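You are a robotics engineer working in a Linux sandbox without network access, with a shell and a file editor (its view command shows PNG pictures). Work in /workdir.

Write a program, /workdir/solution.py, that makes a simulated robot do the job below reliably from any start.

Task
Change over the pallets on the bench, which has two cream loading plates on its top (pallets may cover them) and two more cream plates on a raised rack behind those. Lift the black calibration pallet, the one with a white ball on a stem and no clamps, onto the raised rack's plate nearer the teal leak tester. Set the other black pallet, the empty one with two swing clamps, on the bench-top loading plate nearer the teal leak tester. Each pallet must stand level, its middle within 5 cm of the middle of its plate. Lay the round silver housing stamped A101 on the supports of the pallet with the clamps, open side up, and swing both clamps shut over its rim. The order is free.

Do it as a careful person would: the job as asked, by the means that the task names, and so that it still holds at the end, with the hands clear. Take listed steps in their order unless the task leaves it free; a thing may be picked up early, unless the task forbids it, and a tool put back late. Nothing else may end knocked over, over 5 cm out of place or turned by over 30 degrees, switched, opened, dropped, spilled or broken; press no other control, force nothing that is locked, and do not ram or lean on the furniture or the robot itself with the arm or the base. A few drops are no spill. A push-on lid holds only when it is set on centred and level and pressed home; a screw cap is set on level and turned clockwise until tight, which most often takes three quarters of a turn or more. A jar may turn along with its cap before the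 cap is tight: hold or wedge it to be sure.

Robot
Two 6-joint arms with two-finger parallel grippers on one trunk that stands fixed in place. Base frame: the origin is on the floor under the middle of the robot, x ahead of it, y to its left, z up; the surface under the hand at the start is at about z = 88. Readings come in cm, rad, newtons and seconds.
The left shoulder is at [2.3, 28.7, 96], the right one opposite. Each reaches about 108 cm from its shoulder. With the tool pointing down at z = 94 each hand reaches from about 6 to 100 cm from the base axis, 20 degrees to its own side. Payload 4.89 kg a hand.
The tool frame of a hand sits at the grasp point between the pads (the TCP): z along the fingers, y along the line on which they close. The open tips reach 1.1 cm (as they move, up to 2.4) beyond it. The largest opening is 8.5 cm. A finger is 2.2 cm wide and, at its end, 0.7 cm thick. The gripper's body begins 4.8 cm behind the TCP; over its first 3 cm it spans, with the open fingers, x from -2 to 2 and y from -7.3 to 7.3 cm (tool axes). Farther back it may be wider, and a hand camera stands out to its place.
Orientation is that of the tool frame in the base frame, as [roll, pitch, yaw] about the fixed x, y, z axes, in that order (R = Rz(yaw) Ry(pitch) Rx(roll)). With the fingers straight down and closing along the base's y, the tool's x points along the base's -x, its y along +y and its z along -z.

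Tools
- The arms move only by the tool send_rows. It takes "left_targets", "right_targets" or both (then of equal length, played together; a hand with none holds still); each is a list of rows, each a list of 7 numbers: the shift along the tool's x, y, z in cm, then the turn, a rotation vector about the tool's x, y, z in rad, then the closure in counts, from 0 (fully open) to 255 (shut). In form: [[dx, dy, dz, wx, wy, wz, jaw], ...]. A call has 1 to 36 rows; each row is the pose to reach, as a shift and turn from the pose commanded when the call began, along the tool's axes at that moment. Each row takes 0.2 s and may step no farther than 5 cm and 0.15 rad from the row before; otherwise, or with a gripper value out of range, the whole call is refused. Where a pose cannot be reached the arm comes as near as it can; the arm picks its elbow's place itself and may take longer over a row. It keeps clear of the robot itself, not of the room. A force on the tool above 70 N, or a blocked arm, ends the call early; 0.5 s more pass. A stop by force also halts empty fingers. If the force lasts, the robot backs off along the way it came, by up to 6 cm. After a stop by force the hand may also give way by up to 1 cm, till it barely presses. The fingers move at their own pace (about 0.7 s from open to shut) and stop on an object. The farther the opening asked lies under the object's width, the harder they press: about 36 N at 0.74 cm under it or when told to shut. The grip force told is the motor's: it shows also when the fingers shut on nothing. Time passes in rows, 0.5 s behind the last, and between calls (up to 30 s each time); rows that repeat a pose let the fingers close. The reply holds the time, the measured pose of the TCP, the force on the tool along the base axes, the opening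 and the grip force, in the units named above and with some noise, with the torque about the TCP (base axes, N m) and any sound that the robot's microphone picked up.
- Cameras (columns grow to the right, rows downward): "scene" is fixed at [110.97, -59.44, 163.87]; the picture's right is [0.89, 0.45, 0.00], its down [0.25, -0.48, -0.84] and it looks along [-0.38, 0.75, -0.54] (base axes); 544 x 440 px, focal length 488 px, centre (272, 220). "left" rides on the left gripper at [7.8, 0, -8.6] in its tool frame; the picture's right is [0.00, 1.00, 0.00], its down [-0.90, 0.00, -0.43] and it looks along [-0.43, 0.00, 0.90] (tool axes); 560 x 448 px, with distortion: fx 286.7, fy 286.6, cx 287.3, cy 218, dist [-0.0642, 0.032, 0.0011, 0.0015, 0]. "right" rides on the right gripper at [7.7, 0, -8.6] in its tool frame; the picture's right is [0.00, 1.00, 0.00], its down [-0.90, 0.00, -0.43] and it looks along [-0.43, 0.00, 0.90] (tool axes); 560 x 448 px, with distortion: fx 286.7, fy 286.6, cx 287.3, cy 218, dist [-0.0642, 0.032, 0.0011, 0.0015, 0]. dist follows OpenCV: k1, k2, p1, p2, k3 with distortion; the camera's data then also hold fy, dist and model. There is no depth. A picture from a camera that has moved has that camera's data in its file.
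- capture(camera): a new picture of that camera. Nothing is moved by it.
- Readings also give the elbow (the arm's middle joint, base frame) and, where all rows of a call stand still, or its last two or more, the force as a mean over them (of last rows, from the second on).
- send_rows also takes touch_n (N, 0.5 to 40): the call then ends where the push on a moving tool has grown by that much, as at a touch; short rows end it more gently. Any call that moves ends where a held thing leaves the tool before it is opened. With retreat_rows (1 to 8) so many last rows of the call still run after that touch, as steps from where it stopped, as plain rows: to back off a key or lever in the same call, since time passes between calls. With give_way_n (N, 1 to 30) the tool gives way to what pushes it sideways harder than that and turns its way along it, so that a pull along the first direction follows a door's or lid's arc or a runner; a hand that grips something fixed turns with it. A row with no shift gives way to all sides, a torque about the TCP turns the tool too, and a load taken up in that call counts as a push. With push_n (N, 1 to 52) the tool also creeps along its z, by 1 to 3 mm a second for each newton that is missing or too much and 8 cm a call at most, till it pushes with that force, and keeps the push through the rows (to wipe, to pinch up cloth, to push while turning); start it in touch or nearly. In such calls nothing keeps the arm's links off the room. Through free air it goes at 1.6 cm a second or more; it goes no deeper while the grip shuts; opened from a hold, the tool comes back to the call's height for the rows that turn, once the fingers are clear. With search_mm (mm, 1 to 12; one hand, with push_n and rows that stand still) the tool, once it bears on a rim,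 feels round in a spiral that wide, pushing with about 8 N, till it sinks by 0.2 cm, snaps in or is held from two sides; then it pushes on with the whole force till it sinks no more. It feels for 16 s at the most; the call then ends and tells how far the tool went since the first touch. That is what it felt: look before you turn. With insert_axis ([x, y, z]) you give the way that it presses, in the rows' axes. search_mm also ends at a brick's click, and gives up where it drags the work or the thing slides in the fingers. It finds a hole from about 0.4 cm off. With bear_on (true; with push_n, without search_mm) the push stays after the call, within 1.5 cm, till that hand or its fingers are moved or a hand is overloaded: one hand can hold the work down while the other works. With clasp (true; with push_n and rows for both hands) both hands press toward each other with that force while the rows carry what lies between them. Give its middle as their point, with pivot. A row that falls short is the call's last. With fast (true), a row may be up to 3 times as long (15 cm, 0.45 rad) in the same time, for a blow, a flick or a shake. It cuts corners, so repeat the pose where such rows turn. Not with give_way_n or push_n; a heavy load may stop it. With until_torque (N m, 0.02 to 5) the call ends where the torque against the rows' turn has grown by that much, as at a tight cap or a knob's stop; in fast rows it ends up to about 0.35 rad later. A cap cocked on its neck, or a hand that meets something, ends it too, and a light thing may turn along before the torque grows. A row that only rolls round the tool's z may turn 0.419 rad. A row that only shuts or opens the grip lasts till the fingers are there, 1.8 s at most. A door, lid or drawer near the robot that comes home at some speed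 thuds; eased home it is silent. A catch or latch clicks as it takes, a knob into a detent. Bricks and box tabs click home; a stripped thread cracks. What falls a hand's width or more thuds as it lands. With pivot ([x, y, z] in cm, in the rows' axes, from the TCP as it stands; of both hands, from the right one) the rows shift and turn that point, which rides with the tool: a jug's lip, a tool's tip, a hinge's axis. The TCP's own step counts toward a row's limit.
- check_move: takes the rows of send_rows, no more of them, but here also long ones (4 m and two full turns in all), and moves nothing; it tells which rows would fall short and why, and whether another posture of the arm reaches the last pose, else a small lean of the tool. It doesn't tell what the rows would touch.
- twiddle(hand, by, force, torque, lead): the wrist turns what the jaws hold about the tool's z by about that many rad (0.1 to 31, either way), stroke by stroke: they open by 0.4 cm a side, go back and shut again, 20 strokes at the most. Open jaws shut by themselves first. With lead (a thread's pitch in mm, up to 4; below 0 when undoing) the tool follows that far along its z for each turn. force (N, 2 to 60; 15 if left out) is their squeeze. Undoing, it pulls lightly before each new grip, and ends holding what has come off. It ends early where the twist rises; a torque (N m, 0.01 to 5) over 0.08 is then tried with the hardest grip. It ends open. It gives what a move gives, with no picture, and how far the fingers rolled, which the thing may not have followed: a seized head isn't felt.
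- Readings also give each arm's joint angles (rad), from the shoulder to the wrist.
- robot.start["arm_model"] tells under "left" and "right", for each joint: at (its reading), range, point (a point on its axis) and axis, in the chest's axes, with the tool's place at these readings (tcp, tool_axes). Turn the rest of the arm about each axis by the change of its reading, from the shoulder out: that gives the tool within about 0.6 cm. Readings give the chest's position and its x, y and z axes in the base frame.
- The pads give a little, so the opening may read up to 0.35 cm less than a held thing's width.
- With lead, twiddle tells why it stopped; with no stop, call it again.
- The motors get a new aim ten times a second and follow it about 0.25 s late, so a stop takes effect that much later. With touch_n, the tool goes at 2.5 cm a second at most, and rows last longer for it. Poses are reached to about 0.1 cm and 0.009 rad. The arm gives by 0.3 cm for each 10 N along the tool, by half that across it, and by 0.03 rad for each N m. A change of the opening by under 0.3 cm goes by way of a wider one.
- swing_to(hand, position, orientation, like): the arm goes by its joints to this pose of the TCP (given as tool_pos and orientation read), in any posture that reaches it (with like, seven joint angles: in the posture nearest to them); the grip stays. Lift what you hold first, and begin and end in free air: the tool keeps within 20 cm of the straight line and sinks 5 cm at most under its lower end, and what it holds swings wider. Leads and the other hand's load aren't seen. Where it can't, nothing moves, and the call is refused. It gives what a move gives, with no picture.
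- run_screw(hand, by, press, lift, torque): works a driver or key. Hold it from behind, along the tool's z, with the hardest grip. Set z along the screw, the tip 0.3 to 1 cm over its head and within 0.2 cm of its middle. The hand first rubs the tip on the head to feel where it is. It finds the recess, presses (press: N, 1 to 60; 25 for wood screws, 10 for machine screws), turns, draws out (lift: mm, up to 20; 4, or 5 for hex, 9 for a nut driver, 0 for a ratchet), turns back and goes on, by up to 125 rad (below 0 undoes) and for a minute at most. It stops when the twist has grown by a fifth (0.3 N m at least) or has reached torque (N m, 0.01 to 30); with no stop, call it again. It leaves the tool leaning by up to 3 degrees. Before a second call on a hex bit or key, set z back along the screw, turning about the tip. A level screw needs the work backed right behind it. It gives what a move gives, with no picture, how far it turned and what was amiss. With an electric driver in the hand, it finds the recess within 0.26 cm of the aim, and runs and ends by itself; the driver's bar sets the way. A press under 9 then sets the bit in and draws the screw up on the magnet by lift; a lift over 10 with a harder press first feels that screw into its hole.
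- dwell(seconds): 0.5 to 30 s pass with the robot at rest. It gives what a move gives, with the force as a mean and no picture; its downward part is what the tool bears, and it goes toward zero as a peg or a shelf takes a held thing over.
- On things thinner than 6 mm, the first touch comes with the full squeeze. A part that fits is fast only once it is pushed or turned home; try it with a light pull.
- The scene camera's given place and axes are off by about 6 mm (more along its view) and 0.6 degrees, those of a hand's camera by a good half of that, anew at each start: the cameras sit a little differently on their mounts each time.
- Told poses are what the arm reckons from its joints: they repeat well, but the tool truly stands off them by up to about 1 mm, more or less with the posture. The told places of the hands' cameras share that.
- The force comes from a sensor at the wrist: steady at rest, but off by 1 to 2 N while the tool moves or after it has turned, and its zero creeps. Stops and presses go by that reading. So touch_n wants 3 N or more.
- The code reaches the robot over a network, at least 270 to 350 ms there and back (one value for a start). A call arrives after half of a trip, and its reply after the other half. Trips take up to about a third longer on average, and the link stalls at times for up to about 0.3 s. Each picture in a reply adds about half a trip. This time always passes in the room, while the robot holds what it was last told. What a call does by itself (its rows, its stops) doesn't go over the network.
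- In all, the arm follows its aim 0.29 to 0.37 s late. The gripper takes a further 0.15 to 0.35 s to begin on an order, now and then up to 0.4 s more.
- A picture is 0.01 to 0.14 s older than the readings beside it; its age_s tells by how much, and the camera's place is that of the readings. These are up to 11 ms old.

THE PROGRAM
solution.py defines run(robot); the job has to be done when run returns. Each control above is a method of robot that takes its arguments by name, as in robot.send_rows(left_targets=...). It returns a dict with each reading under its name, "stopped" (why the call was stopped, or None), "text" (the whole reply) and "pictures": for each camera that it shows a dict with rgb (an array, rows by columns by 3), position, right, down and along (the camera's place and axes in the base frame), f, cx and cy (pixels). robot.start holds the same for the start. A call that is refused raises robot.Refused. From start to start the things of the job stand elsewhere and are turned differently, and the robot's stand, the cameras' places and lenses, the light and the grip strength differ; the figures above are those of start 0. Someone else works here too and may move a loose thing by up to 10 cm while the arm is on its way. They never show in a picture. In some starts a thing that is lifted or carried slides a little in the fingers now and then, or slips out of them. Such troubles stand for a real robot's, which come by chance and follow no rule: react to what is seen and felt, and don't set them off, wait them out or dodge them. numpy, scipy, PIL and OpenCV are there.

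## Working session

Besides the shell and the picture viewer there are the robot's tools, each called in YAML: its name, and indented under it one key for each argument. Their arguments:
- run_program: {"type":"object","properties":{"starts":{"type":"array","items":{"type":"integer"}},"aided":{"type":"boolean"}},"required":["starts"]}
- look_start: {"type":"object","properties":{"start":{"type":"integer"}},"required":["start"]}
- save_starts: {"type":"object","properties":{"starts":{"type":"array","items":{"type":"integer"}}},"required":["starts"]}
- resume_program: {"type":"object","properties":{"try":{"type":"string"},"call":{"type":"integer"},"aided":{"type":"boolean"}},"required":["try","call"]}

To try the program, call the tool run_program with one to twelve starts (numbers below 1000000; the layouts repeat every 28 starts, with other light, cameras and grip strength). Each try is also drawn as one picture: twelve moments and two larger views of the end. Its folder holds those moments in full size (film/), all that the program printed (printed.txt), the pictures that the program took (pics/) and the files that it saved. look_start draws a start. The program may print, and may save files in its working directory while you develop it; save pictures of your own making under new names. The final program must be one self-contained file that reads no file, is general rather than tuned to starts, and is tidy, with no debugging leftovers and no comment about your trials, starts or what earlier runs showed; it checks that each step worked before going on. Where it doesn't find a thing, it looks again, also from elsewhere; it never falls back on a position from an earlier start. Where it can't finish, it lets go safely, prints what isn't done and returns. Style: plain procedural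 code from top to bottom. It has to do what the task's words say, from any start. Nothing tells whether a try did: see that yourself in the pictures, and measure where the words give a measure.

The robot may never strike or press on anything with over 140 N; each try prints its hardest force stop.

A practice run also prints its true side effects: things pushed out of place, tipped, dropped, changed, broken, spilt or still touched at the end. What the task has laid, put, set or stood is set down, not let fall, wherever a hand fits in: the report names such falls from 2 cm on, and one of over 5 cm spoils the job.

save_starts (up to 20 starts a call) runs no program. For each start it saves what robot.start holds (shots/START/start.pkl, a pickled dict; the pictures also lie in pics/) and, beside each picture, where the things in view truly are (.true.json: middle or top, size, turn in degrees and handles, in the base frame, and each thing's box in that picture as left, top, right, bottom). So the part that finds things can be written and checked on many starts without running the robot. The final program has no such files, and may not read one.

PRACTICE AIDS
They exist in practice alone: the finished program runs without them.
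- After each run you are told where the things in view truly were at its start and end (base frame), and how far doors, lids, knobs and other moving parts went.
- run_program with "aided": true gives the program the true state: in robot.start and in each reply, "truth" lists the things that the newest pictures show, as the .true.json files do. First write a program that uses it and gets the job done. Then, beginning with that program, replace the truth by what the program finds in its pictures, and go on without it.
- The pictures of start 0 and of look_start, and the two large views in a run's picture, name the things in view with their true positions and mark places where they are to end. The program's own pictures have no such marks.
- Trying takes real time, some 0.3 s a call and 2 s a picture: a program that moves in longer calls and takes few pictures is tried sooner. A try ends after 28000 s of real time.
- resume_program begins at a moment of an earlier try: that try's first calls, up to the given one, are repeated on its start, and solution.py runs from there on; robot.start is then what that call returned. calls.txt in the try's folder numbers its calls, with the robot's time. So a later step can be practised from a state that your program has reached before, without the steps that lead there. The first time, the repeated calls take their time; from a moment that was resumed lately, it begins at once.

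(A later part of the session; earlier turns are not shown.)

```bash
cd /workdir && cat dev/p1.py
```

```text
"""Pallet changeover: calibration pallet to the rack, clamp pallet to the loading plate,
housing onto the clamp pallet, both clamps shut.

The hand on the leak tester's side does the work. Things are found by fitting models of their
edges to that hand's pictures. Lengths are in cm, angles in degrees, poses are 4x4 matrices.
"""
from types import SimpleNamespace

import cv2
import numpy as np
from scipy.optimize import least_squares
from scipy.spatial.transform import Rotation

BENCH_Z = 88.0
PLATE_Z = BENCH_Z + 1.2
RACK_Z = BENCH_Z + 13.0
TRAVEL_Z = BENCH_Z + 21.0
WIDE = 8.5


class Trouble(Exception):
    """A step cannot be finished."""


# ---------------------------------------------------------------- geometry

def frame(x=0.0, y=0.0, z=0.0, yaw=0.0, pitch=0.0, roll=0.0):
    pose = np.eye(4)
    pose[:3, :3] = Rotation.from_euler("ZYX", [yaw, pitch, roll], degrees=True).as_matrix()
    pose[:3, 3] = x, y, z
    return pose


def numbers(pose):
    """The arguments of frame() that give this pose."""
    return np.r_[pose[:3, 3], Rotation.from_matrix(pose[:3, :3]).as_euler("ZYX", degrees=True)]


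def between(a, b):
    """Pose b in the axes of pose a."""
    return np.linalg.inv(a) @ b


def gap(a, b):
    """The distance and the angle between two poses."""
    d = between(a, b)
    return np.linalg.norm(d[:3, 3]), np.degrees(Rotation.from_matrix(d[:3, :3]).magnitude())


def near(a, b, distance, angle):
    return bool(np.all(np.less(gap(a, b), (distance, angle))))


def tilt(pose):
    return np.degrees(np.arccos(np.clip(pose[2, 2], -1, 1)))


def placed(pose, points):
    return np.asarray(points, float) @ pose[:3, :3].T + pose[:3, 3]


def unit(vectors):
    return vectors / (np.linalg.norm(vectors, axis=-1, keepdims=True) + 1e-12)


def wrapped(angle, period=360.0):
    return (angle + period / 2) % period - period / 2


DOWN = frame(pitch=180)


def hand_at(x, y, z, yaw=0.0, lean=0.0, side=0.0):
    """A tool pose with the fingers down, leaning ahead and to the left by these angles."""
    return frame(x, y, z, yaw, -lean, side) @ DOWN


def raised(pose, by):
    return frame(z=by) @ pose


def backed(tool, by):
    return tool @ frame(z=-by)


def level_at(pose, height):
    x, y, _, yaw, _, _ = numbers(pose)
    return frame(x, y, height, yaw)


# ---------------------------------------------------------------- edge models of the things
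# A thing's origin is the middle of its underside (of a plate: of its top). A pallet's x points
# away from its tan block. One row is one edge point: anchor (3), outward direction (3), distance
# from the anchor, shade of the inner side, from where it shows, whether it tells the thing apart.

DARK, BRIGHT = 1, -1
ALWAYS, FAR_SIDE, NEAR_SIDE, BALL = 0, 1, -1, 2
RADIUS, SHADE, SHOWS, MARK = 6, 7, 8, 9


def ring(x, y, z, radius, count, shade, shows=ALWAYS, mark=False):
    angles = (np.arange(count) + 0.5) * 2 * np.pi / count
    return [[x, y, z, np.cos(a), np.sin(a), 0, radius, shade, shows, mark] for a in angles]


def sides(xs, half_width, z, shade, shows):
    return [[x, 0, z, 0, s, 0, half_width, shade, shows, False] for x in xs for s in (-1, 1)]


def end(x, ys, z, shade, shows):
    return [[x, y, z, np.sign(x), 0, 0, 0, shade, shows, False] for y in ys]


def rings(places, *args, **options):
    return [row for x, y in places for row in ring(x, y, *args, **options)]


def corners(x, y):
    return [(x, y), (x, -y), (-x, y), (-x, -y)]


LUGS = [(10.25 * np.cos(a), 10.25 * np.sin(a)) for a in np.radians(np.arange(0, 360, 36))]
RIM_Z = 3.4
BOSS_Z, BOSS_RADIUS = 7.8, 3.96
DECK = (sides(np.linspace(-11, 11, 23), 8.8, 1.6, DARK, FAR_SIDE)
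        + end(12.5, np.linspace(-7.3, 7.3, 21), 1.6, DARK, FAR_SIDE)
        + end(-12.5, [-7.3, -6.6, -5.9, 5.9, 6.6, 7.3], 1.6, DARK, FAR_SIDE)
        + sides(np.linspace(-17.2, -14.2, 4), 4.65, 2.9, DARK, FAR_SIDE)
        + end(-17.8, np.linspace(-4, 4, 9), 2.9, DARK, FAR_SIDE)
        + rings([(-15.2, 2.8), (-15.2, -2.8)], 3.05, 0.45, 6, DARK))
HUB = ring(0, 0, 8.35, 0.72, 16, BRIGHT, mark=True)

# period: the turn after which it looks the same; grip: the tool's pose on it; opening: of the
# fingers on their way there; touch: the force (N) that tells it is borne; carry_z: its height
# on the way to its goal; least_lean: of the hand, for the arm to reach that goal.
BALL_PALLET = SimpleNamespace(
    name="calibration pallet", period=360, opening=4.0, touch=18, carry_z=RACK_Z + 2.7,
    grip=backed(hand_at(0, 0, 7.8, yaw=-20, lean=35), 0.4), least_lean=34,
    edges=np.array(DECK + ring(0, 0, 11.2, 0.98, 12, BRIGHT, BALL, mark=True)
                   + ring(0, 0, 1.6, 1.3, 24, DARK, NEAR_SIDE, mark=True)
                   + ring(0, 0, 2.4, 1.3, 24, BRIGHT, NEAR_SIDE)))
CLAMP_PALLET = SimpleNamespace(
    name="clamp pallet", period=360, opening=WIDE, touch=18, carry_z=PLATE_Z + 3,
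    grip=hand_at(0, 0, 6.7, yaw=-90), least_lean=-25,
    edges=np.array(DECK + HUB + rings(corners(7.4, 4.0), 7.45, 0.9, 10, BRIGHT, mark=True)))
HOUSING = SimpleNamespace(
    name="housing", period=36, opening=4.0, touch=6, carry_z=PLATE_Z + 16,
    grip=hand_at(0, 9.4, 3.0, side=-9.5), least_lean=-25,
    edges=np.array(ring(0, 0, RIM_Z, 9.96, 40, BRIGHT) + ring(0, 0, 1.0, 4.06, 24, DARK)
                   + ring(0, 0, RIM_Z, 9.11, 50, DARK, mark=True)
                   + ring(0, 0, 1.0, 4.71, 24, BRIGHT, mark=True)
                   + rings(LUGS, RIM_Z, 0.2, 4, DARK)))
PLATE = SimpleNamespace(
    name="cream plate", period=180,
    edges=np.array(sides(np.linspace(-13.5, 13.5, 20), 4.97, 0, BRIGHT, ALWAYS)
                   + end(13.98, np.linspace(-4.5, 4.5, 9), 0, BRIGHT, ALWAYS)
                   + end(-13.98, np.linspace(-4.5, 4.5, 9), 0, BRIGHT, ALWAYS)
                   + rings(corners(11.5, 3.8), 0, 0.45, 8, DARK, mark=True)))

# On the clamp pallet: the housing's seat, with its lugs clear of the clamps, and the shut clamps.
SEAT = frame(z=7.5, yaw=60)
PIVOTS = [frame(8.9, 8.0, 11.5, yaw=222), frame(-8.9, -8.0, 11.5, yaw=42)]
CLAMP_SHUT, CLAMP_OPEN = 0, 95
CLAMP = np.array(sides(np.linspace(-1.1, 1.1, 8), 0.55, 1.8, DARK, FAR_SIDE)
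                 + sides(np.linspace(-1.1, 1.1, 4), 0.55, 1.0, DARK, NEAR_SIDE)
                 + sides(np.linspace(2.2, 3.2, 6), 0.56, 0, DARK, FAR_SIDE)
                 + sides(np.linspace(1.6, 3.2, 9), 0.56, -0.45, DARK, NEAR_SIDE)
                 + end(3.38, np.linspace(-0.35, 0.35, 4), 0, DARK, ALWAYS)
                 + end(-1.65, np.linspace(-0.2, 0.2, 3), 1.4, DARK, ALWAYS))


# ---------------------------------------------------------------- pictures

def make_view(picture, mount, tool=None, opening=0.0):
    """A picture with its camera's pose; mount corrects the pose that came with it."""
    camera = np.eye(4)
    camera[:3] = np.array([picture[k] for k in ("right", "down", "along", "position")]).T
    rgb = np.asarray(picture["rgb"], np.float32)
    return SimpleNamespace(
        rgb=rgb, grey=cv2.GaussianBlur(rgb.mean(axis=2), (0, 0), 0.8), camera=camera @ mount,
        focal=np.array([picture["f"], picture.get("fy", picture["f"])]),
        centre=np.array([picture["cx"], picture["cy"]]) - 0.5,
        lens=picture.get("dist", np.zeros(5)), tool=tool, opening=opening)


def project(view, points):
    local = (points - view.camera[:3, 3]) @ view.camera[:3, :3]
    x, y = np.moveaxis(np.clip(local[..., :2] / np.maximum(local[..., 2:], 1e-3), -3, 3), -1, 0)
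    k1, k2, p1, p2, k3 = view.lens
    r2 = np.minimum(x * x + y * y, 2.5)
    gain = 1 + r2 * (k1 + r2 * (k2 + r2 * k3))
    bent = np.stack([x * gain + 2 * p1 * x * y + p2 * (r2 + 2 * x * x),
                     y * gain + 2 * p2 * x * y + p1 * (r2 + 2 * y * y)], axis=-1)
    return view.centre + view.focal * bent


def sample(image, pixels):
    """The image's values at a 2-D array of pixel places."""
    return cv2.remap(image, pixels.astype(np.float32), None, cv2.INTER_CUBIC,
                     borderMode=cv2.BORDER_REPLICATE)


def in_sight(view, points):
    """Which points lie within the picture and are not behind the camera's own gripper."""
    pixels = project(view, points)
    seen = np.all((pixels > 3) & (pixels < np.array(view.grey.shape[::-1]) - 4), axis=-1)
    if view.tool is None:
        return seen
    eye = between(view.tool, view.camera)[:3, 3]
    rays = placed(np.linalg.inv(view.tool), points) - eye + 1e-9
    jaw = view.opening / 2
    tip = 2.6 - 1.2 * (view.opening / 8.5) ** 2
    boxes = [((-1.3, jaw - 0.15, -2), (1.3, jaw + 1.7, tip)),
             ((-1.7, jaw, -7), (1.7, jaw + 3.2, tip - 3.6)),
             ((-2.0, 0, -12), (2.0, 7.3, -4.3))]
    for box in boxes:
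        for side in (-1, 1):
            a, b = [(np.multiply(corner, (1, side, 1)) - eye) / rays for corner in box]
            enter, leave = np.minimum(a, b).max(axis=-1), np.maximum(a, b).min(axis=-1)
            seen &= ~((enter < leave) & (enter < 1) & (leave > 0))
    return seen


def match_edges(view, thing, pose, reach):
    """Looks across each edge that should show, up to reach pixels, for a step in brightness."""
    edges = thing.edges
    anchors, outward = edges[:, :3], edges[:, 3:6]
    to_eye = unit(between(pose, view.camera)[:3, 3] - anchors - edges[:, [RADIUS]] * outward)
    axis = np.where(edges[:, [SHOWS]] == BALL, to_eye, [0, 0, 1])
    tangent = unit(np.cross(axis, outward))
    outward = np.cross(tangent, axis)
    points = anchors + edges[:, [RADIUS]] * outward
    facing = np.sum(outward * to_eye, axis=1)
    shown = (in_sight(view, placed(pose, points))
             & ~((edges[:, SHOWS] == FAR_SIDE) & (facing > 0.02))
             & ~((edges[:, SHOWS] == NEAR_SIDE) & (facing < 0.1)))
    if thing is CLAMP_PALLET:
        rise = BOSS_Z - points[:, 2]
        crossing = points + to_eye * (rise / to_eye[:, 2])[:, None]
        shown &= (rise < 0) | (np.hypot(crossing[:, 0], crossing[:, 1]) > BOSS_RADIUS)
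    pixels = project(view, placed(pose, points))
    along = unit(project(view, placed(pose, points + 0.01 * tangent)) - pixels)
    across = along[:, ::-1] * (-1, 1)

    offsets = np.arange(-reach - 1, reach + 1.25, 0.5)
    profile = sample(view.grey, pixels[:, None] + offsets[:, None] * across[:, None])
    slope = (profile[:, 2:] - profile[:, :-2]) * edges[:, [SHADE]]
    outline = np.isin(edges[:, [SHOWS]], (FAR_SIDE, BALL))
    slope = np.where(outline, np.maximum(slope, -0.5 * slope), slope)
    before, here, after = slope[:, :-2], slope[:, 1:-1], slope[:, 2:]
    contrast = here / (profile[:, 2:-2] + 60)
    peak = (here >= before) & (here > after) & (contrast > 0.015)
    merit = np.sqrt(contrast * peak) * np.exp(-0.5 * (offsets[2:-2] / reach) ** 2)
    best = np.arange(len(edges)), merit.argmax(axis=1)
    bend = np.maximum(2 * here[best] - before[best] - after[best], 1e-6)
    offset = offsets[2:-2][best[1]] + 0.25 * (after[best] - before[best]) / bend
    found = shown & peak[best]
    distance = np.linalg.norm(placed(pose, points) - view.camera[:3, 3], axis=1)
    tolerance = np.maximum(1.2, 0.09 * view.focal[0] / distance)
    return SimpleNamespace(
        shown=shown, agrees=found & (np.abs(offset) < tolerance), points=points[found],
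        across=across[found], pixels=(pixels + offset[:, None] * across)[found])


def misses(view, match, pose):
    """By how many pixels the matched edge points miss the edges seen, at this pose."""
    return np.sum((project(view, placed(pose, match.points)) - match.pixels) * match.across, axis=1)


FREE = np.array([1, 1, 1, 5, 5, 5.0])
LEVEL = FREE * [1, 1, 1, 1, 0, 0]
FLAT = FREE * [1, 1, 0, 1, 0, 0]


def fit(view, thing, pose, slack, reaches=(8, 4, 2, 2)):
    """Draws the pose onto the edges seen; slack is how readily each of its six numbers gives."""
    for reach in reaches:
        match = match_edges(view, thing, pose, reach)
        change = least_squares(
            lambda c: np.r_[misses(view, match, pose @ frame(*(c * slack))), c * reach / 6],
            np.zeros(6), loss="cauchy", f_scale=reach / 4, max_nfev=15).x
        pose = pose @ frame(*(change * slack))
    return pose


def support(view, thing, pose):
    """The share of the thing's edges, and of its telling ones, that the picture bears out."""
    match = match_edges(view, thing, pose, 4)
    marks = match.shown & (thing.edges[:, MARK] > 0)
    overall = match.agrees.sum() / max(match.shown.sum(), 40)
    telling = match.agrees[marks].sum() / max(marks.sum(), 8)
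    return min(overall, telling + 0.1)


def lugs_matched(view, pose):
    """The housing's pose, turned about its axis so that the lugs lie on their dark holes."""
    turns = [pose @ frame(yaw=a) for a in np.arange(-18, 18, 0.5)]
    holes = np.array([placed(turned, [(x, y, RIM_Z) for x, y in LUGS]) for turned in turns])
    around = np.min([sample(view.grey, project(view, holes + (x, y, 0)))
                     for x, y in corners(0.27, 0.27)], axis=0)
    depth = (around - sample(view.grey, project(view, holes))).clip(0) * in_sight(view, holes)
    return turns[int(depth.sum(axis=1).argmax())]


def best_fit(view, thing, guesses, slack, reaches=(8, 4, 2, 2)):
    """The best fit that starts from one of the guesses, or None if the picture bears none out."""
    best, needed = None, 0.55
    for guess in guesses:
        pose = fit(view, thing, guess, slack, reaches)
        if thing is HOUSING:
            pose = fit(view, thing, lugs_matched(view, pose), slack, (2,))
        share = support(view, thing, pose)
        if share > needed:
            best, needed = pose, share
        if share > 0.9:
            break
    return best


def scan(view, thing, height):
    """The poses of all such things in the picture that stand at about this height."""
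    cell, size, margin = 0.5, 240, 40
    steps = (np.arange(size) - size / 2) * cell
    middle = view.camera[:3, 3] + view.camera[:3, 2] * (view.camera[2, 3] - height)
    xs, ys = np.meshgrid(middle[0] + steps, middle[1] + steps, indexing="ij")
    slopes = {}
    for level in np.unique(thing.edges[:, 2]):
        grid = np.dstack([xs, ys, np.full_like(xs, height + level)])
        flat = cv2.GaussianBlur(np.log(sample(view.grey, project(view, grid)) + 40), (0, 0), 0.7)
        slope = np.array(np.gradient(flat))
        slope *= in_sight(view, grid) / (np.hypot(*slope) + 0.03)
        slopes[level] = np.pad(slope, ((0, 0), (margin, margin), (margin, margin)))

    yaws = np.arange(-thing.period / 2, thing.period / 2, 4.5)
    scores = np.zeros((len(yaws), size, size), np.float32)
    points = thing.edges[:, :3] + thing.edges[:, [RADIUS]] * thing.edges[:, 3:6]
    for score, yaw in zip(scores, yaws):
        cells = np.rint(placed(frame(yaw=yaw), points)[:, :2] / cell).astype(int) + margin
        rising = placed(frame(yaw=yaw), thing.edges[:, 3:6] * thing.edges[:, [SHADE]])
        for (i, j), (a, b, _), level in zip(cells, rising.tolist(), thing.edges[:, 2]):
            window = slopes[level][:, i:i + size, j:j + size]
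            score += a * window[0] + b * window[1]

    poses = []
    for _ in range(6):
        k, i, j = np.unravel_index(scores.argmax(), scores.shape)
        alike = np.abs(wrapped(yaws - yaws[k], thing.period)) < 25
        scores[alike, max(i - 5, 0):i + 6, max(j - 5, 0):j + 6] = -np.inf
        guess = fit(view, thing, frame(xs[i, j], ys[i, j], height, yaws[k]), FLAT, (8,))
        pose = best_fit(view, thing, [guess], LEVEL if thing is PLATE else FREE)
        if pose is not None and all(gap(pose, other)[0] > 8 for other in poses):
            poses.append(pose)
    return poses


def clamp_angle(view, pivot):
    """How far the clamp on this pivot stands open, by its dark outline; None if it is not seen."""
    bands = np.array([CLAMP[:, :3] + (CLAMP[:, [RADIUS]] + out) * CLAMP[:, 3:6]
                      for out in (0, -0.1, -0.2, 0.2)])
    best, needed = None, 0.6
    for angle in range(CLAMP_SHUT - 6, CLAMP_OPEN + 7):
        pose = pivot @ frame(yaw=angle)
        facing = np.sum(CLAMP[:, 3:6] * (between(pose, view.camera)[:3, 3] - bands[0]), axis=1)
        points = placed(pose, bands[:, facing * CLAMP[:, SHOWS] <= 0])
        *inside, outside = np.log(sample(view.grey, project(view, points)) + 40)
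        contrast = np.clip((outside - np.min(inside, axis=0)) / 0.15, 0, 1)
        score = np.mean(contrast * in_sight(view, points[-1]))
        if score > needed:
            best, needed = angle, score
    return best


def teal_places(view):
    """The places on the bench at which this picture shows teal."""
    xs, ys = np.meshgrid(np.arange(30.0, 110), np.arange(-100.0, 100), indexing="ij")
    grid = np.dstack([xs, ys, np.full_like(xs, BENCH_Z + 5)])
    seen = in_sight(view, grid)
    if not seen.any():
        return grid[seen]
    colours = sample(cv2.blur(view.rgb, (3, 3)), project(view, grid)).clip(1, 255)
    cast = np.median((colours / colours.mean(axis=2, keepdims=True))[seen], axis=0)
    hue, saturation, value = cv2.split(cv2.cvtColor(colours / cast, cv2.COLOR_RGB2HSV))
    teal = seen & (hue > 175) & (hue < 208) & (saturation > 0.25) & (value > 45)
    return grid[cv2.morphologyEx(teal.astype(np.uint8), cv2.MORPH_OPEN, np.ones((3, 3))) > 0]
```

```bash
cd /workdir && cat dev/p2.py dev/p3.py
```

```text
# ---------------------------------------------------------------- moving

def read(arm, name):
    return arm.reading[f"{arm.hand}_{name}"]


def tool_pose(arm):
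    return frame(*read(arm, "tool_pos"), *np.degrees(read(arm, "orientation"))[::-1])


def gripping(arm):
    return arm.opening == 0 and read(arm, "grip_width") > 0.4


def rows_for(arm, poses):
    steps = [between(tool_pose(arm), pose) for pose in poses]
    closure = 255 * (1 - arm.opening / WIDE)
    rows = [np.r_[s[:3, 3], Rotation.from_matrix(s[:3, :3]).as_rotvec(), closure] for s in steps]
    return {f"{arm.hand}_targets": np.array(rows).tolist()}


def send(arm, poses, **options):
    """Takes the tool through these poses; tells whether it got there without being stopped."""
    for first in range(0, len(poses), 36):
        part = poses[first:first + 36]
        arm.reading = arm.robot.send_rows(**rows_for(arm, part), **options)
        if arm.reading["stopped"] or not near(tool_pose(arm), part[-1], 0.9, 2):
            return False
    return True


def move(arm, target, pace=4.0, **options):
    """A straight, eased move of at most pace cm a row; the wrist never turns round the back."""
    start = tool_pose(arm)
    a, b = numbers(start @ DOWN), numbers(target @ DOWN)
    length = max(np.linalg.norm(b[:3] - a[:3]), np.abs(b[3:] - a[3:]).sum() / 1.6)
    shares = (1 - np.cos(np.linspace(0, np.pi, int(length * np.pi / 2 / pace) + 3)[1:])) / 2
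    return send(arm, [frame(*(a + (b - a) * s)) @ DOWN for s in shares] + [target], **options)


def set_jaws(arm, opening):
    arm.opening = opening
    send(arm, [tool_pose(arm)] * 3)


def travel(arm, target):
    """Takes the empty hand to the target, over the top of the things on the bench."""
    start = tool_pose(arm)
    stops = [raised(p, TRAVEL_Z - p[2, 3]) for p in (start, target) if p[2, 3] < TRAVEL_Z - 1]
    for stop in (stops if gap(start, target)[0] > 3 else []) + [target]:
        move(arm, stop)
        if arm.reading["stopped"]:
            raise Trouble(f"the arm was stopped on its way ({arm.reading['stopped']})")


# ---------------------------------------------------------------- looking

def look(arm):
    picture = arm.robot.capture(camera=arm.hand)["pictures"][arm.hand]
    return make_view(picture, arm.mount, tool_pose(arm), read(arm, "grip_width"))


def look_at(arm, pose, distance, yaw=0.0, lean=0.0, roll=0.0):
    arm.opening = WIDE
    travel(arm, backed(hand_at(*pose[:3, 3], yaw, lean), distance) @ frame(yaw=roll))
    return look(arm)


def survey(arm, pose, distance):
    """A view of a place from the side of the arm's base; the farther away, the more it leans."""
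    x, y = pose[:2, 3] - arm.robot.start["arm_model"][arm.hand]["point"][0][:2]
    lean = np.clip(np.hypot(x, y) - 60, 0, 30)
    return look_at(arm, pose, distance, np.degrees(np.arctan2(y, x)), lean)


def refit(view, thing, pose, others=()):
    """Measures a thing that should be about at this pose, or one of the others; None if it is not."""
    shifts = np.diag([0.7, 0.7, 0.7, 4, 4, 4])
    guesses = [pose, *others] + [pose @ frame(*shift) for shift in np.r_[shifts, -shifts]]
    return best_fit(view, thing, guesses, FREE, (20, 20, 10, 10, 5, 2, 2))


def calibrate(arm, plate):
    """Finds how the camera sits on the hand from several views of a plate; gives the plate's pose."""
    sights = []
    for stand in ((24, -35, 30, -80), (24, -15, 25, 0), (24, 5, 30, 80), (14, -15, 40, 0)):
        view = look_at(arm, plate @ frame(x=-4), *stand)
        pose = refit(view, PLATE, plate)
        if pose is not None:
            sights.append((view, match_edges(view, PLATE, pose, 2)))
    if len(sights) < 3:
        raise Trouble("the rack's plate cannot be seen well enough")

    def errors(c):
        pose, shift = plate @ frame(c[6], c[7], 0, c[8]), np.linalg.inv(frame(*c[:6]))
        return np.concatenate([misses(view, match, view.camera @ shift @ between(view.camera, pose))
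                               for view, match in sights] + [c[:6]])

    c = least_squares(errors, np.zeros(9), loss="soft_l1", f_scale=0.5).x
    arm.mount = arm.mount @ frame(*c[:6])
    return plate @ frame(c[6], c[7], 0, c[8])


# ---------------------------------------------------------------- finding

def find_tester(left, right):
    """The place of the teal leak tester."""
    views = [make_view(left.robot.start["pictures"]["scene"], np.eye(4)), look(left), look(right)]
    places = np.concatenate([teal_places(view) for view in views])
    for arm in (left, right):
        if len(places) < 50:
            places = teal_places(survey(arm, frame(60, 50 * arm.side, BENCH_Z), 40))
    if len(places) < 50:
        raise Trouble("the leak tester is not in sight")
    return frame(*np.median(places, axis=0))


def find_rack_plate(arm, tester):
    """The one of the rack's two plates that is nearer the tester."""
    plates = []
    for x, y in ((95, 15), (90, 30), (95, 0), (80, 15), (95, 45)):
        for plate in scan(survey(arm, frame(x, y * arm.side, RACK_Z), 27), PLATE, RACK_Z):
            if abs(plate[2, 3] - RACK_Z) < 3 and all(gap(plate, p)[0] > 8 for p in plates):
                plates.append(level_at(plate, RACK_Z))
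        if len(plates) >= 2:
            return min(plates, key=lambda plate: gap(plate, tester)[0])
    raise Trouble("the rack's two plates are not in sight")


def find(arm, thing, around, within=200):
    """Looks for a thing at a likely place, then over the bench; a second view must bear it out."""
    spots = [frame(x, y * arm.side, BENCH_Z) for x in (36, 60) for y in (-28, -5, 18, 40)]
    spots.sort(key=lambda spot: gap(spot, around)[0])
    for spot in [around] + spots:
        poses = scan(survey(arm, spot, 30), thing, spot[2, 3])
        for pose in sorted(poses, key=lambda pose: gap(pose, around)[0]):
            if gap(pose, around)[0] < within:
                pose = refit(survey(arm, raised(pose, 5), 22), thing, pose)
                if pose is not None:
                    return pose
    raise Trouble(f"the {thing.name} is not in sight")


# ---------------------------------------------------------------- handling

def pick(arm, thing, pose):
    """Closes in on a thing, measuring it anew at each stop, and grips it; gives its pose."""
    distances = [12, 4, 0]
    arm.opening = thing.opening
    travel(arm, backed(pose @ thing.grip, distances[0]))
    for _ in range(8):
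        pose = refit(look(arm), thing, pose)
        if pose is None:
            raise Trouble(f"the {thing.name} is no longer where it was")
        grip = pose @ thing.grip
        if near(tool_pose(arm), backed(grip, distances[0]), 0.25 + distances[0] / 20, 3):
            distances.pop(0)
        if not distances:
            set_jaws(arm, 0)
            arm.load, arm.trail = thing, []
            return held_pose(arm, between(pose, tool_pose(arm)))
        if not move(arm, backed(grip, distances[0]), touch_n=6):
            break
    raise Trouble(f"the fingers did not get round the {thing.name}")


def held_pose(arm, grip):
    """The pose of the load, which may have slid since the tool sat on it at this grip."""
    if not gripping(arm):
        raise Trouble(f"the {arm.load.name} is not between the fingers")
    pose, *swung = [tool_pose(arm) @ frame(pitch=angle) @ np.linalg.inv(grip)
                    for angle in (0, -7, 7, -14, 14, -22, 22)]
    pose = refit(look(arm), arm.load, pose, swung)
    if pose is None:
        raise Trouble(f"the {arm.load.name} is not seen in the hand as it was gripped")
    return pose


def droop(pose):
    """How far the low edge of a tilted load hangs under its middle."""
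    return 12.5 * np.sin(np.radians(tilt(pose)))


def aim(thing, grip, place):
    """The tool pose that holds a thing over a place, as level as the hand's least lean allows."""
    _, _, _, yaw, pitch, side = numbers(place @ grip @ DOWN)
    target = hand_at(0, 0, 0, yaw, max(-pitch, thing.least_lean), side)
    hanging = target @ np.linalg.inv(grip)
    target[:3, 3] = place[:3, 3] - hanging[:3, 3]
    return raised(target, droop(between(place, hanging)))


def steer(arm, pose, place, distance, angle, touch=10):
    """Takes the load to a place, making up for how it hangs in the fingers; gives its pose."""
    for attempt in range(6):
        grip = between(pose, tool_pose(arm))
        target = aim(arm.load, grip, place)
        leeway = 1 + attempt / 2
        if near(tool_pose(arm), target, distance * leeway, angle * leeway):
            return pose
        move(arm, target, 1.5, touch_n=touch)
        pose = held_pose(arm, grip)
    raise Trouble(f"the {arm.load.name} does not follow the hand")


def carry(arm, pose, goal):
    """Lifts the load and brings it to just over the goal; gives its pose there."""
    stops = [raised(pose, 2)]
    if gap(pose, goal)[0] > 3:
        stops += [level_at(p, max(arm.load.carry_z, p[2, 3] + 2)) for p in (pose, goal)]
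    for stop in stops:
        pose = steer(arm, pose, stop, 0.5, 2, 10 if arm.trail else 2 * arm.load.touch)
        arm.trail.append(tool_pose(arm))
    return steer(arm, pose, raised(goal, 1.4), 0.08, 0.5)


def lower(arm, pose, goal):
    """Lowers the load until it is borne; one that hangs tilted is rolled flat on its low edge."""
    tool = tool_pose(arm)
    x, y, z = (goal @ between(pose, tool))[:3, 3] - tool[:3, 3]
    depths = np.arange(0.15, 1 - z, 0.15)
    shares = np.clip(1 + (depths + z) / (droop(pose) + 0.15), 0, 1)
    send(arm, [frame(x * share, y * share, -depth) @ tool for depth, share in zip(depths, shares)],
         touch_n=arm.load.touch)
    if not arm.reading["stopped"]:
        raise Trouble(f"nothing bears the {arm.load.name} at its goal")


def put_back(arm):
    """Takes the load back the way it came and lowers it until it is borne."""
    for stop in arm.trail[::-1]:
        move(arm, stop, 1.5, touch_n=2 * arm.load.touch)
    tool = tool_pose(arm)
    depths = np.arange(0.3, tool[2, 3] - BENCH_Z, 0.3)
    send(arm, [raised(tool, -depth) for depth in depths], touch_n=arm.load.touch)


def let_go(arm):
    set_jaws(arm, arm.load.opening if arm.load else max(arm.opening, 4.0))
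    arm.load = None
    move(arm, backed(tool_pose(arm), 12), touch_n=15)


def rests_on(pose, goal):
    off = between(goal, pose)
    return np.hypot(*off[:2, 3]) < 1.5 and abs(off[2, 3]) < 0.4 and tilt(off) < 1.8


def transfer(arm, thing, pose, goal):
    """Moves a thing until it is seen to rest on the goal; gives its pose there."""
    nudges = [(0, 0), (0, 0), (0.2, 0), (-0.2, 0), (0, 0.2), (0, -0.2)]
    for facing in (0, 0, -36, 36, 0, -72, 0, 0, 0):
        if rests_on(pose, goal) or not nudges:
            break
        turn = (numbers(goal)[3] if gap(pose, goal)[0] < 12 else facing) - numbers(pose)[3]
        pose = pose @ frame(yaw=turn - wrapped(turn, thing.period))
        place = goal @ frame(*nudges[0])
        try:
            lower(arm, carry(arm, pick(arm, thing, pose), place), place)
            nudges.pop(0)
            pose = goal
        except Trouble as trouble:
            print(f"Trying again: {trouble}.")
            if gripping(arm):
                put_back(arm)
        let_go(arm)
        seen = refit(look(arm), thing, pose)
        pose = find(arm, thing, pose) if seen is None else seen
    if not rests_on(pose, goal):
        raise Trouble(f"the {thing.name} does not come to rest in its place")
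    return pose


def swing(arm, pivot, angle, wanted):
    """Turns a clamp by its knob from its present angle to its stop at the wanted one."""
    x, y, z, yaw, _, _ = numbers(pivot)
    grip = hand_at(x, y, z + 2.7, yaw % 180 - 180 + angle)
    arm.opening = 4.0
    travel(arm, raised(grip, 6))
    if move(arm, grip, touch_n=6):
        set_jaws(arm, 0)
        if gripping(arm):
            turns = np.linspace(0, angle - wanted + 5 * np.sign(angle - wanted), 26)
            send(arm, [grip @ frame(yaw=turn) for turn in turns], until_torque=0.5)
        set_jaws(arm, 4.0)
    move(arm, raised(tool_pose(arm), 6))


def set_clamps(arm, pallet, wanted):
    """Swings the pallet's clamps until both are seen to stand at the wanted angle."""
    for distance, turn in ((20, -40), (20, -40), (16, -55), (23, -25), (18, -48)):
        view = look_at(arm, pallet @ SEAT, distance, numbers(pallet)[3] + turn)
        angles = [clamp_angle(view, pallet @ pivot) for pivot in PIVOTS]
        amiss = [(pivot, angle) for pivot, angle in zip(PIVOTS, angles)
                 if angle is None or abs(angle - wanted) > 10]
        if not amiss:
            return
        for pivot, angle in amiss:
            if angle is not None:
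                swing(arm, pallet @ pivot, angle, wanted)
    raise Trouble("the clamps are not seen at their stops")


# ---------------------------------------------------------------- the job

def run(robot):
    left, right = [SimpleNamespace(robot=robot, hand=hand, side=side, reading=robot.start,
                                   opening=WIDE, mount=np.eye(4), load=None, trail=[])
                   for hand, side in (("left", 1), ("right", -1))]
    arm = left
    to_do = ["calibration pallet onto the rack", "clamp pallet onto the loading plate",
             "housing onto the clamp pallet", "clamps shut"]
    try:
        tester = find_tester(left, right)
        arm, idle = (left, right) if tester[1, 3] > 0 else (right, left)
        travel(idle, hand_at(54, 34 * idle.side, BENCH_Z + 72, lean=60))
        rack = calibrate(arm, find_rack_plate(arm, tester))
        station = level_at(rack @ frame(x=-32), PLATE_Z)

        transfer(arm, BALL_PALLET, find(arm, BALL_PALLET, station), rack)
        to_do.pop(0)

        plate = level_at(find(arm, PLATE, station, within=12), PLATE_Z)
        pallet = find(arm, CLAMP_PALLET, station @ frame(y=-25 * arm.side))
        pallet = level_at(transfer(arm, CLAMP_PALLET, pallet, plate), PLATE_Z)
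        to_do.pop(0)

        set_clamps(arm, pallet, CLAMP_OPEN)
        housing = find(arm, HOUSING, frame(38, -10 * arm.side, BENCH_Z))
        transfer(arm, HOUSING, housing, pallet @ SEAT)
        to_do.pop(0)

        set_clamps(arm, pallet, CLAMP_SHUT)
        print("Done: both pallets are in place and the housing is clamped.")
    except (Trouble, robot.Refused) as trouble:
        print(f"Stopped: {trouble}. Not done: {'; '.join(to_do)}.")
        if arm.load and gripping(arm):
            put_back(arm)
        if arm.opening == 0:
            let_go(arm)
```

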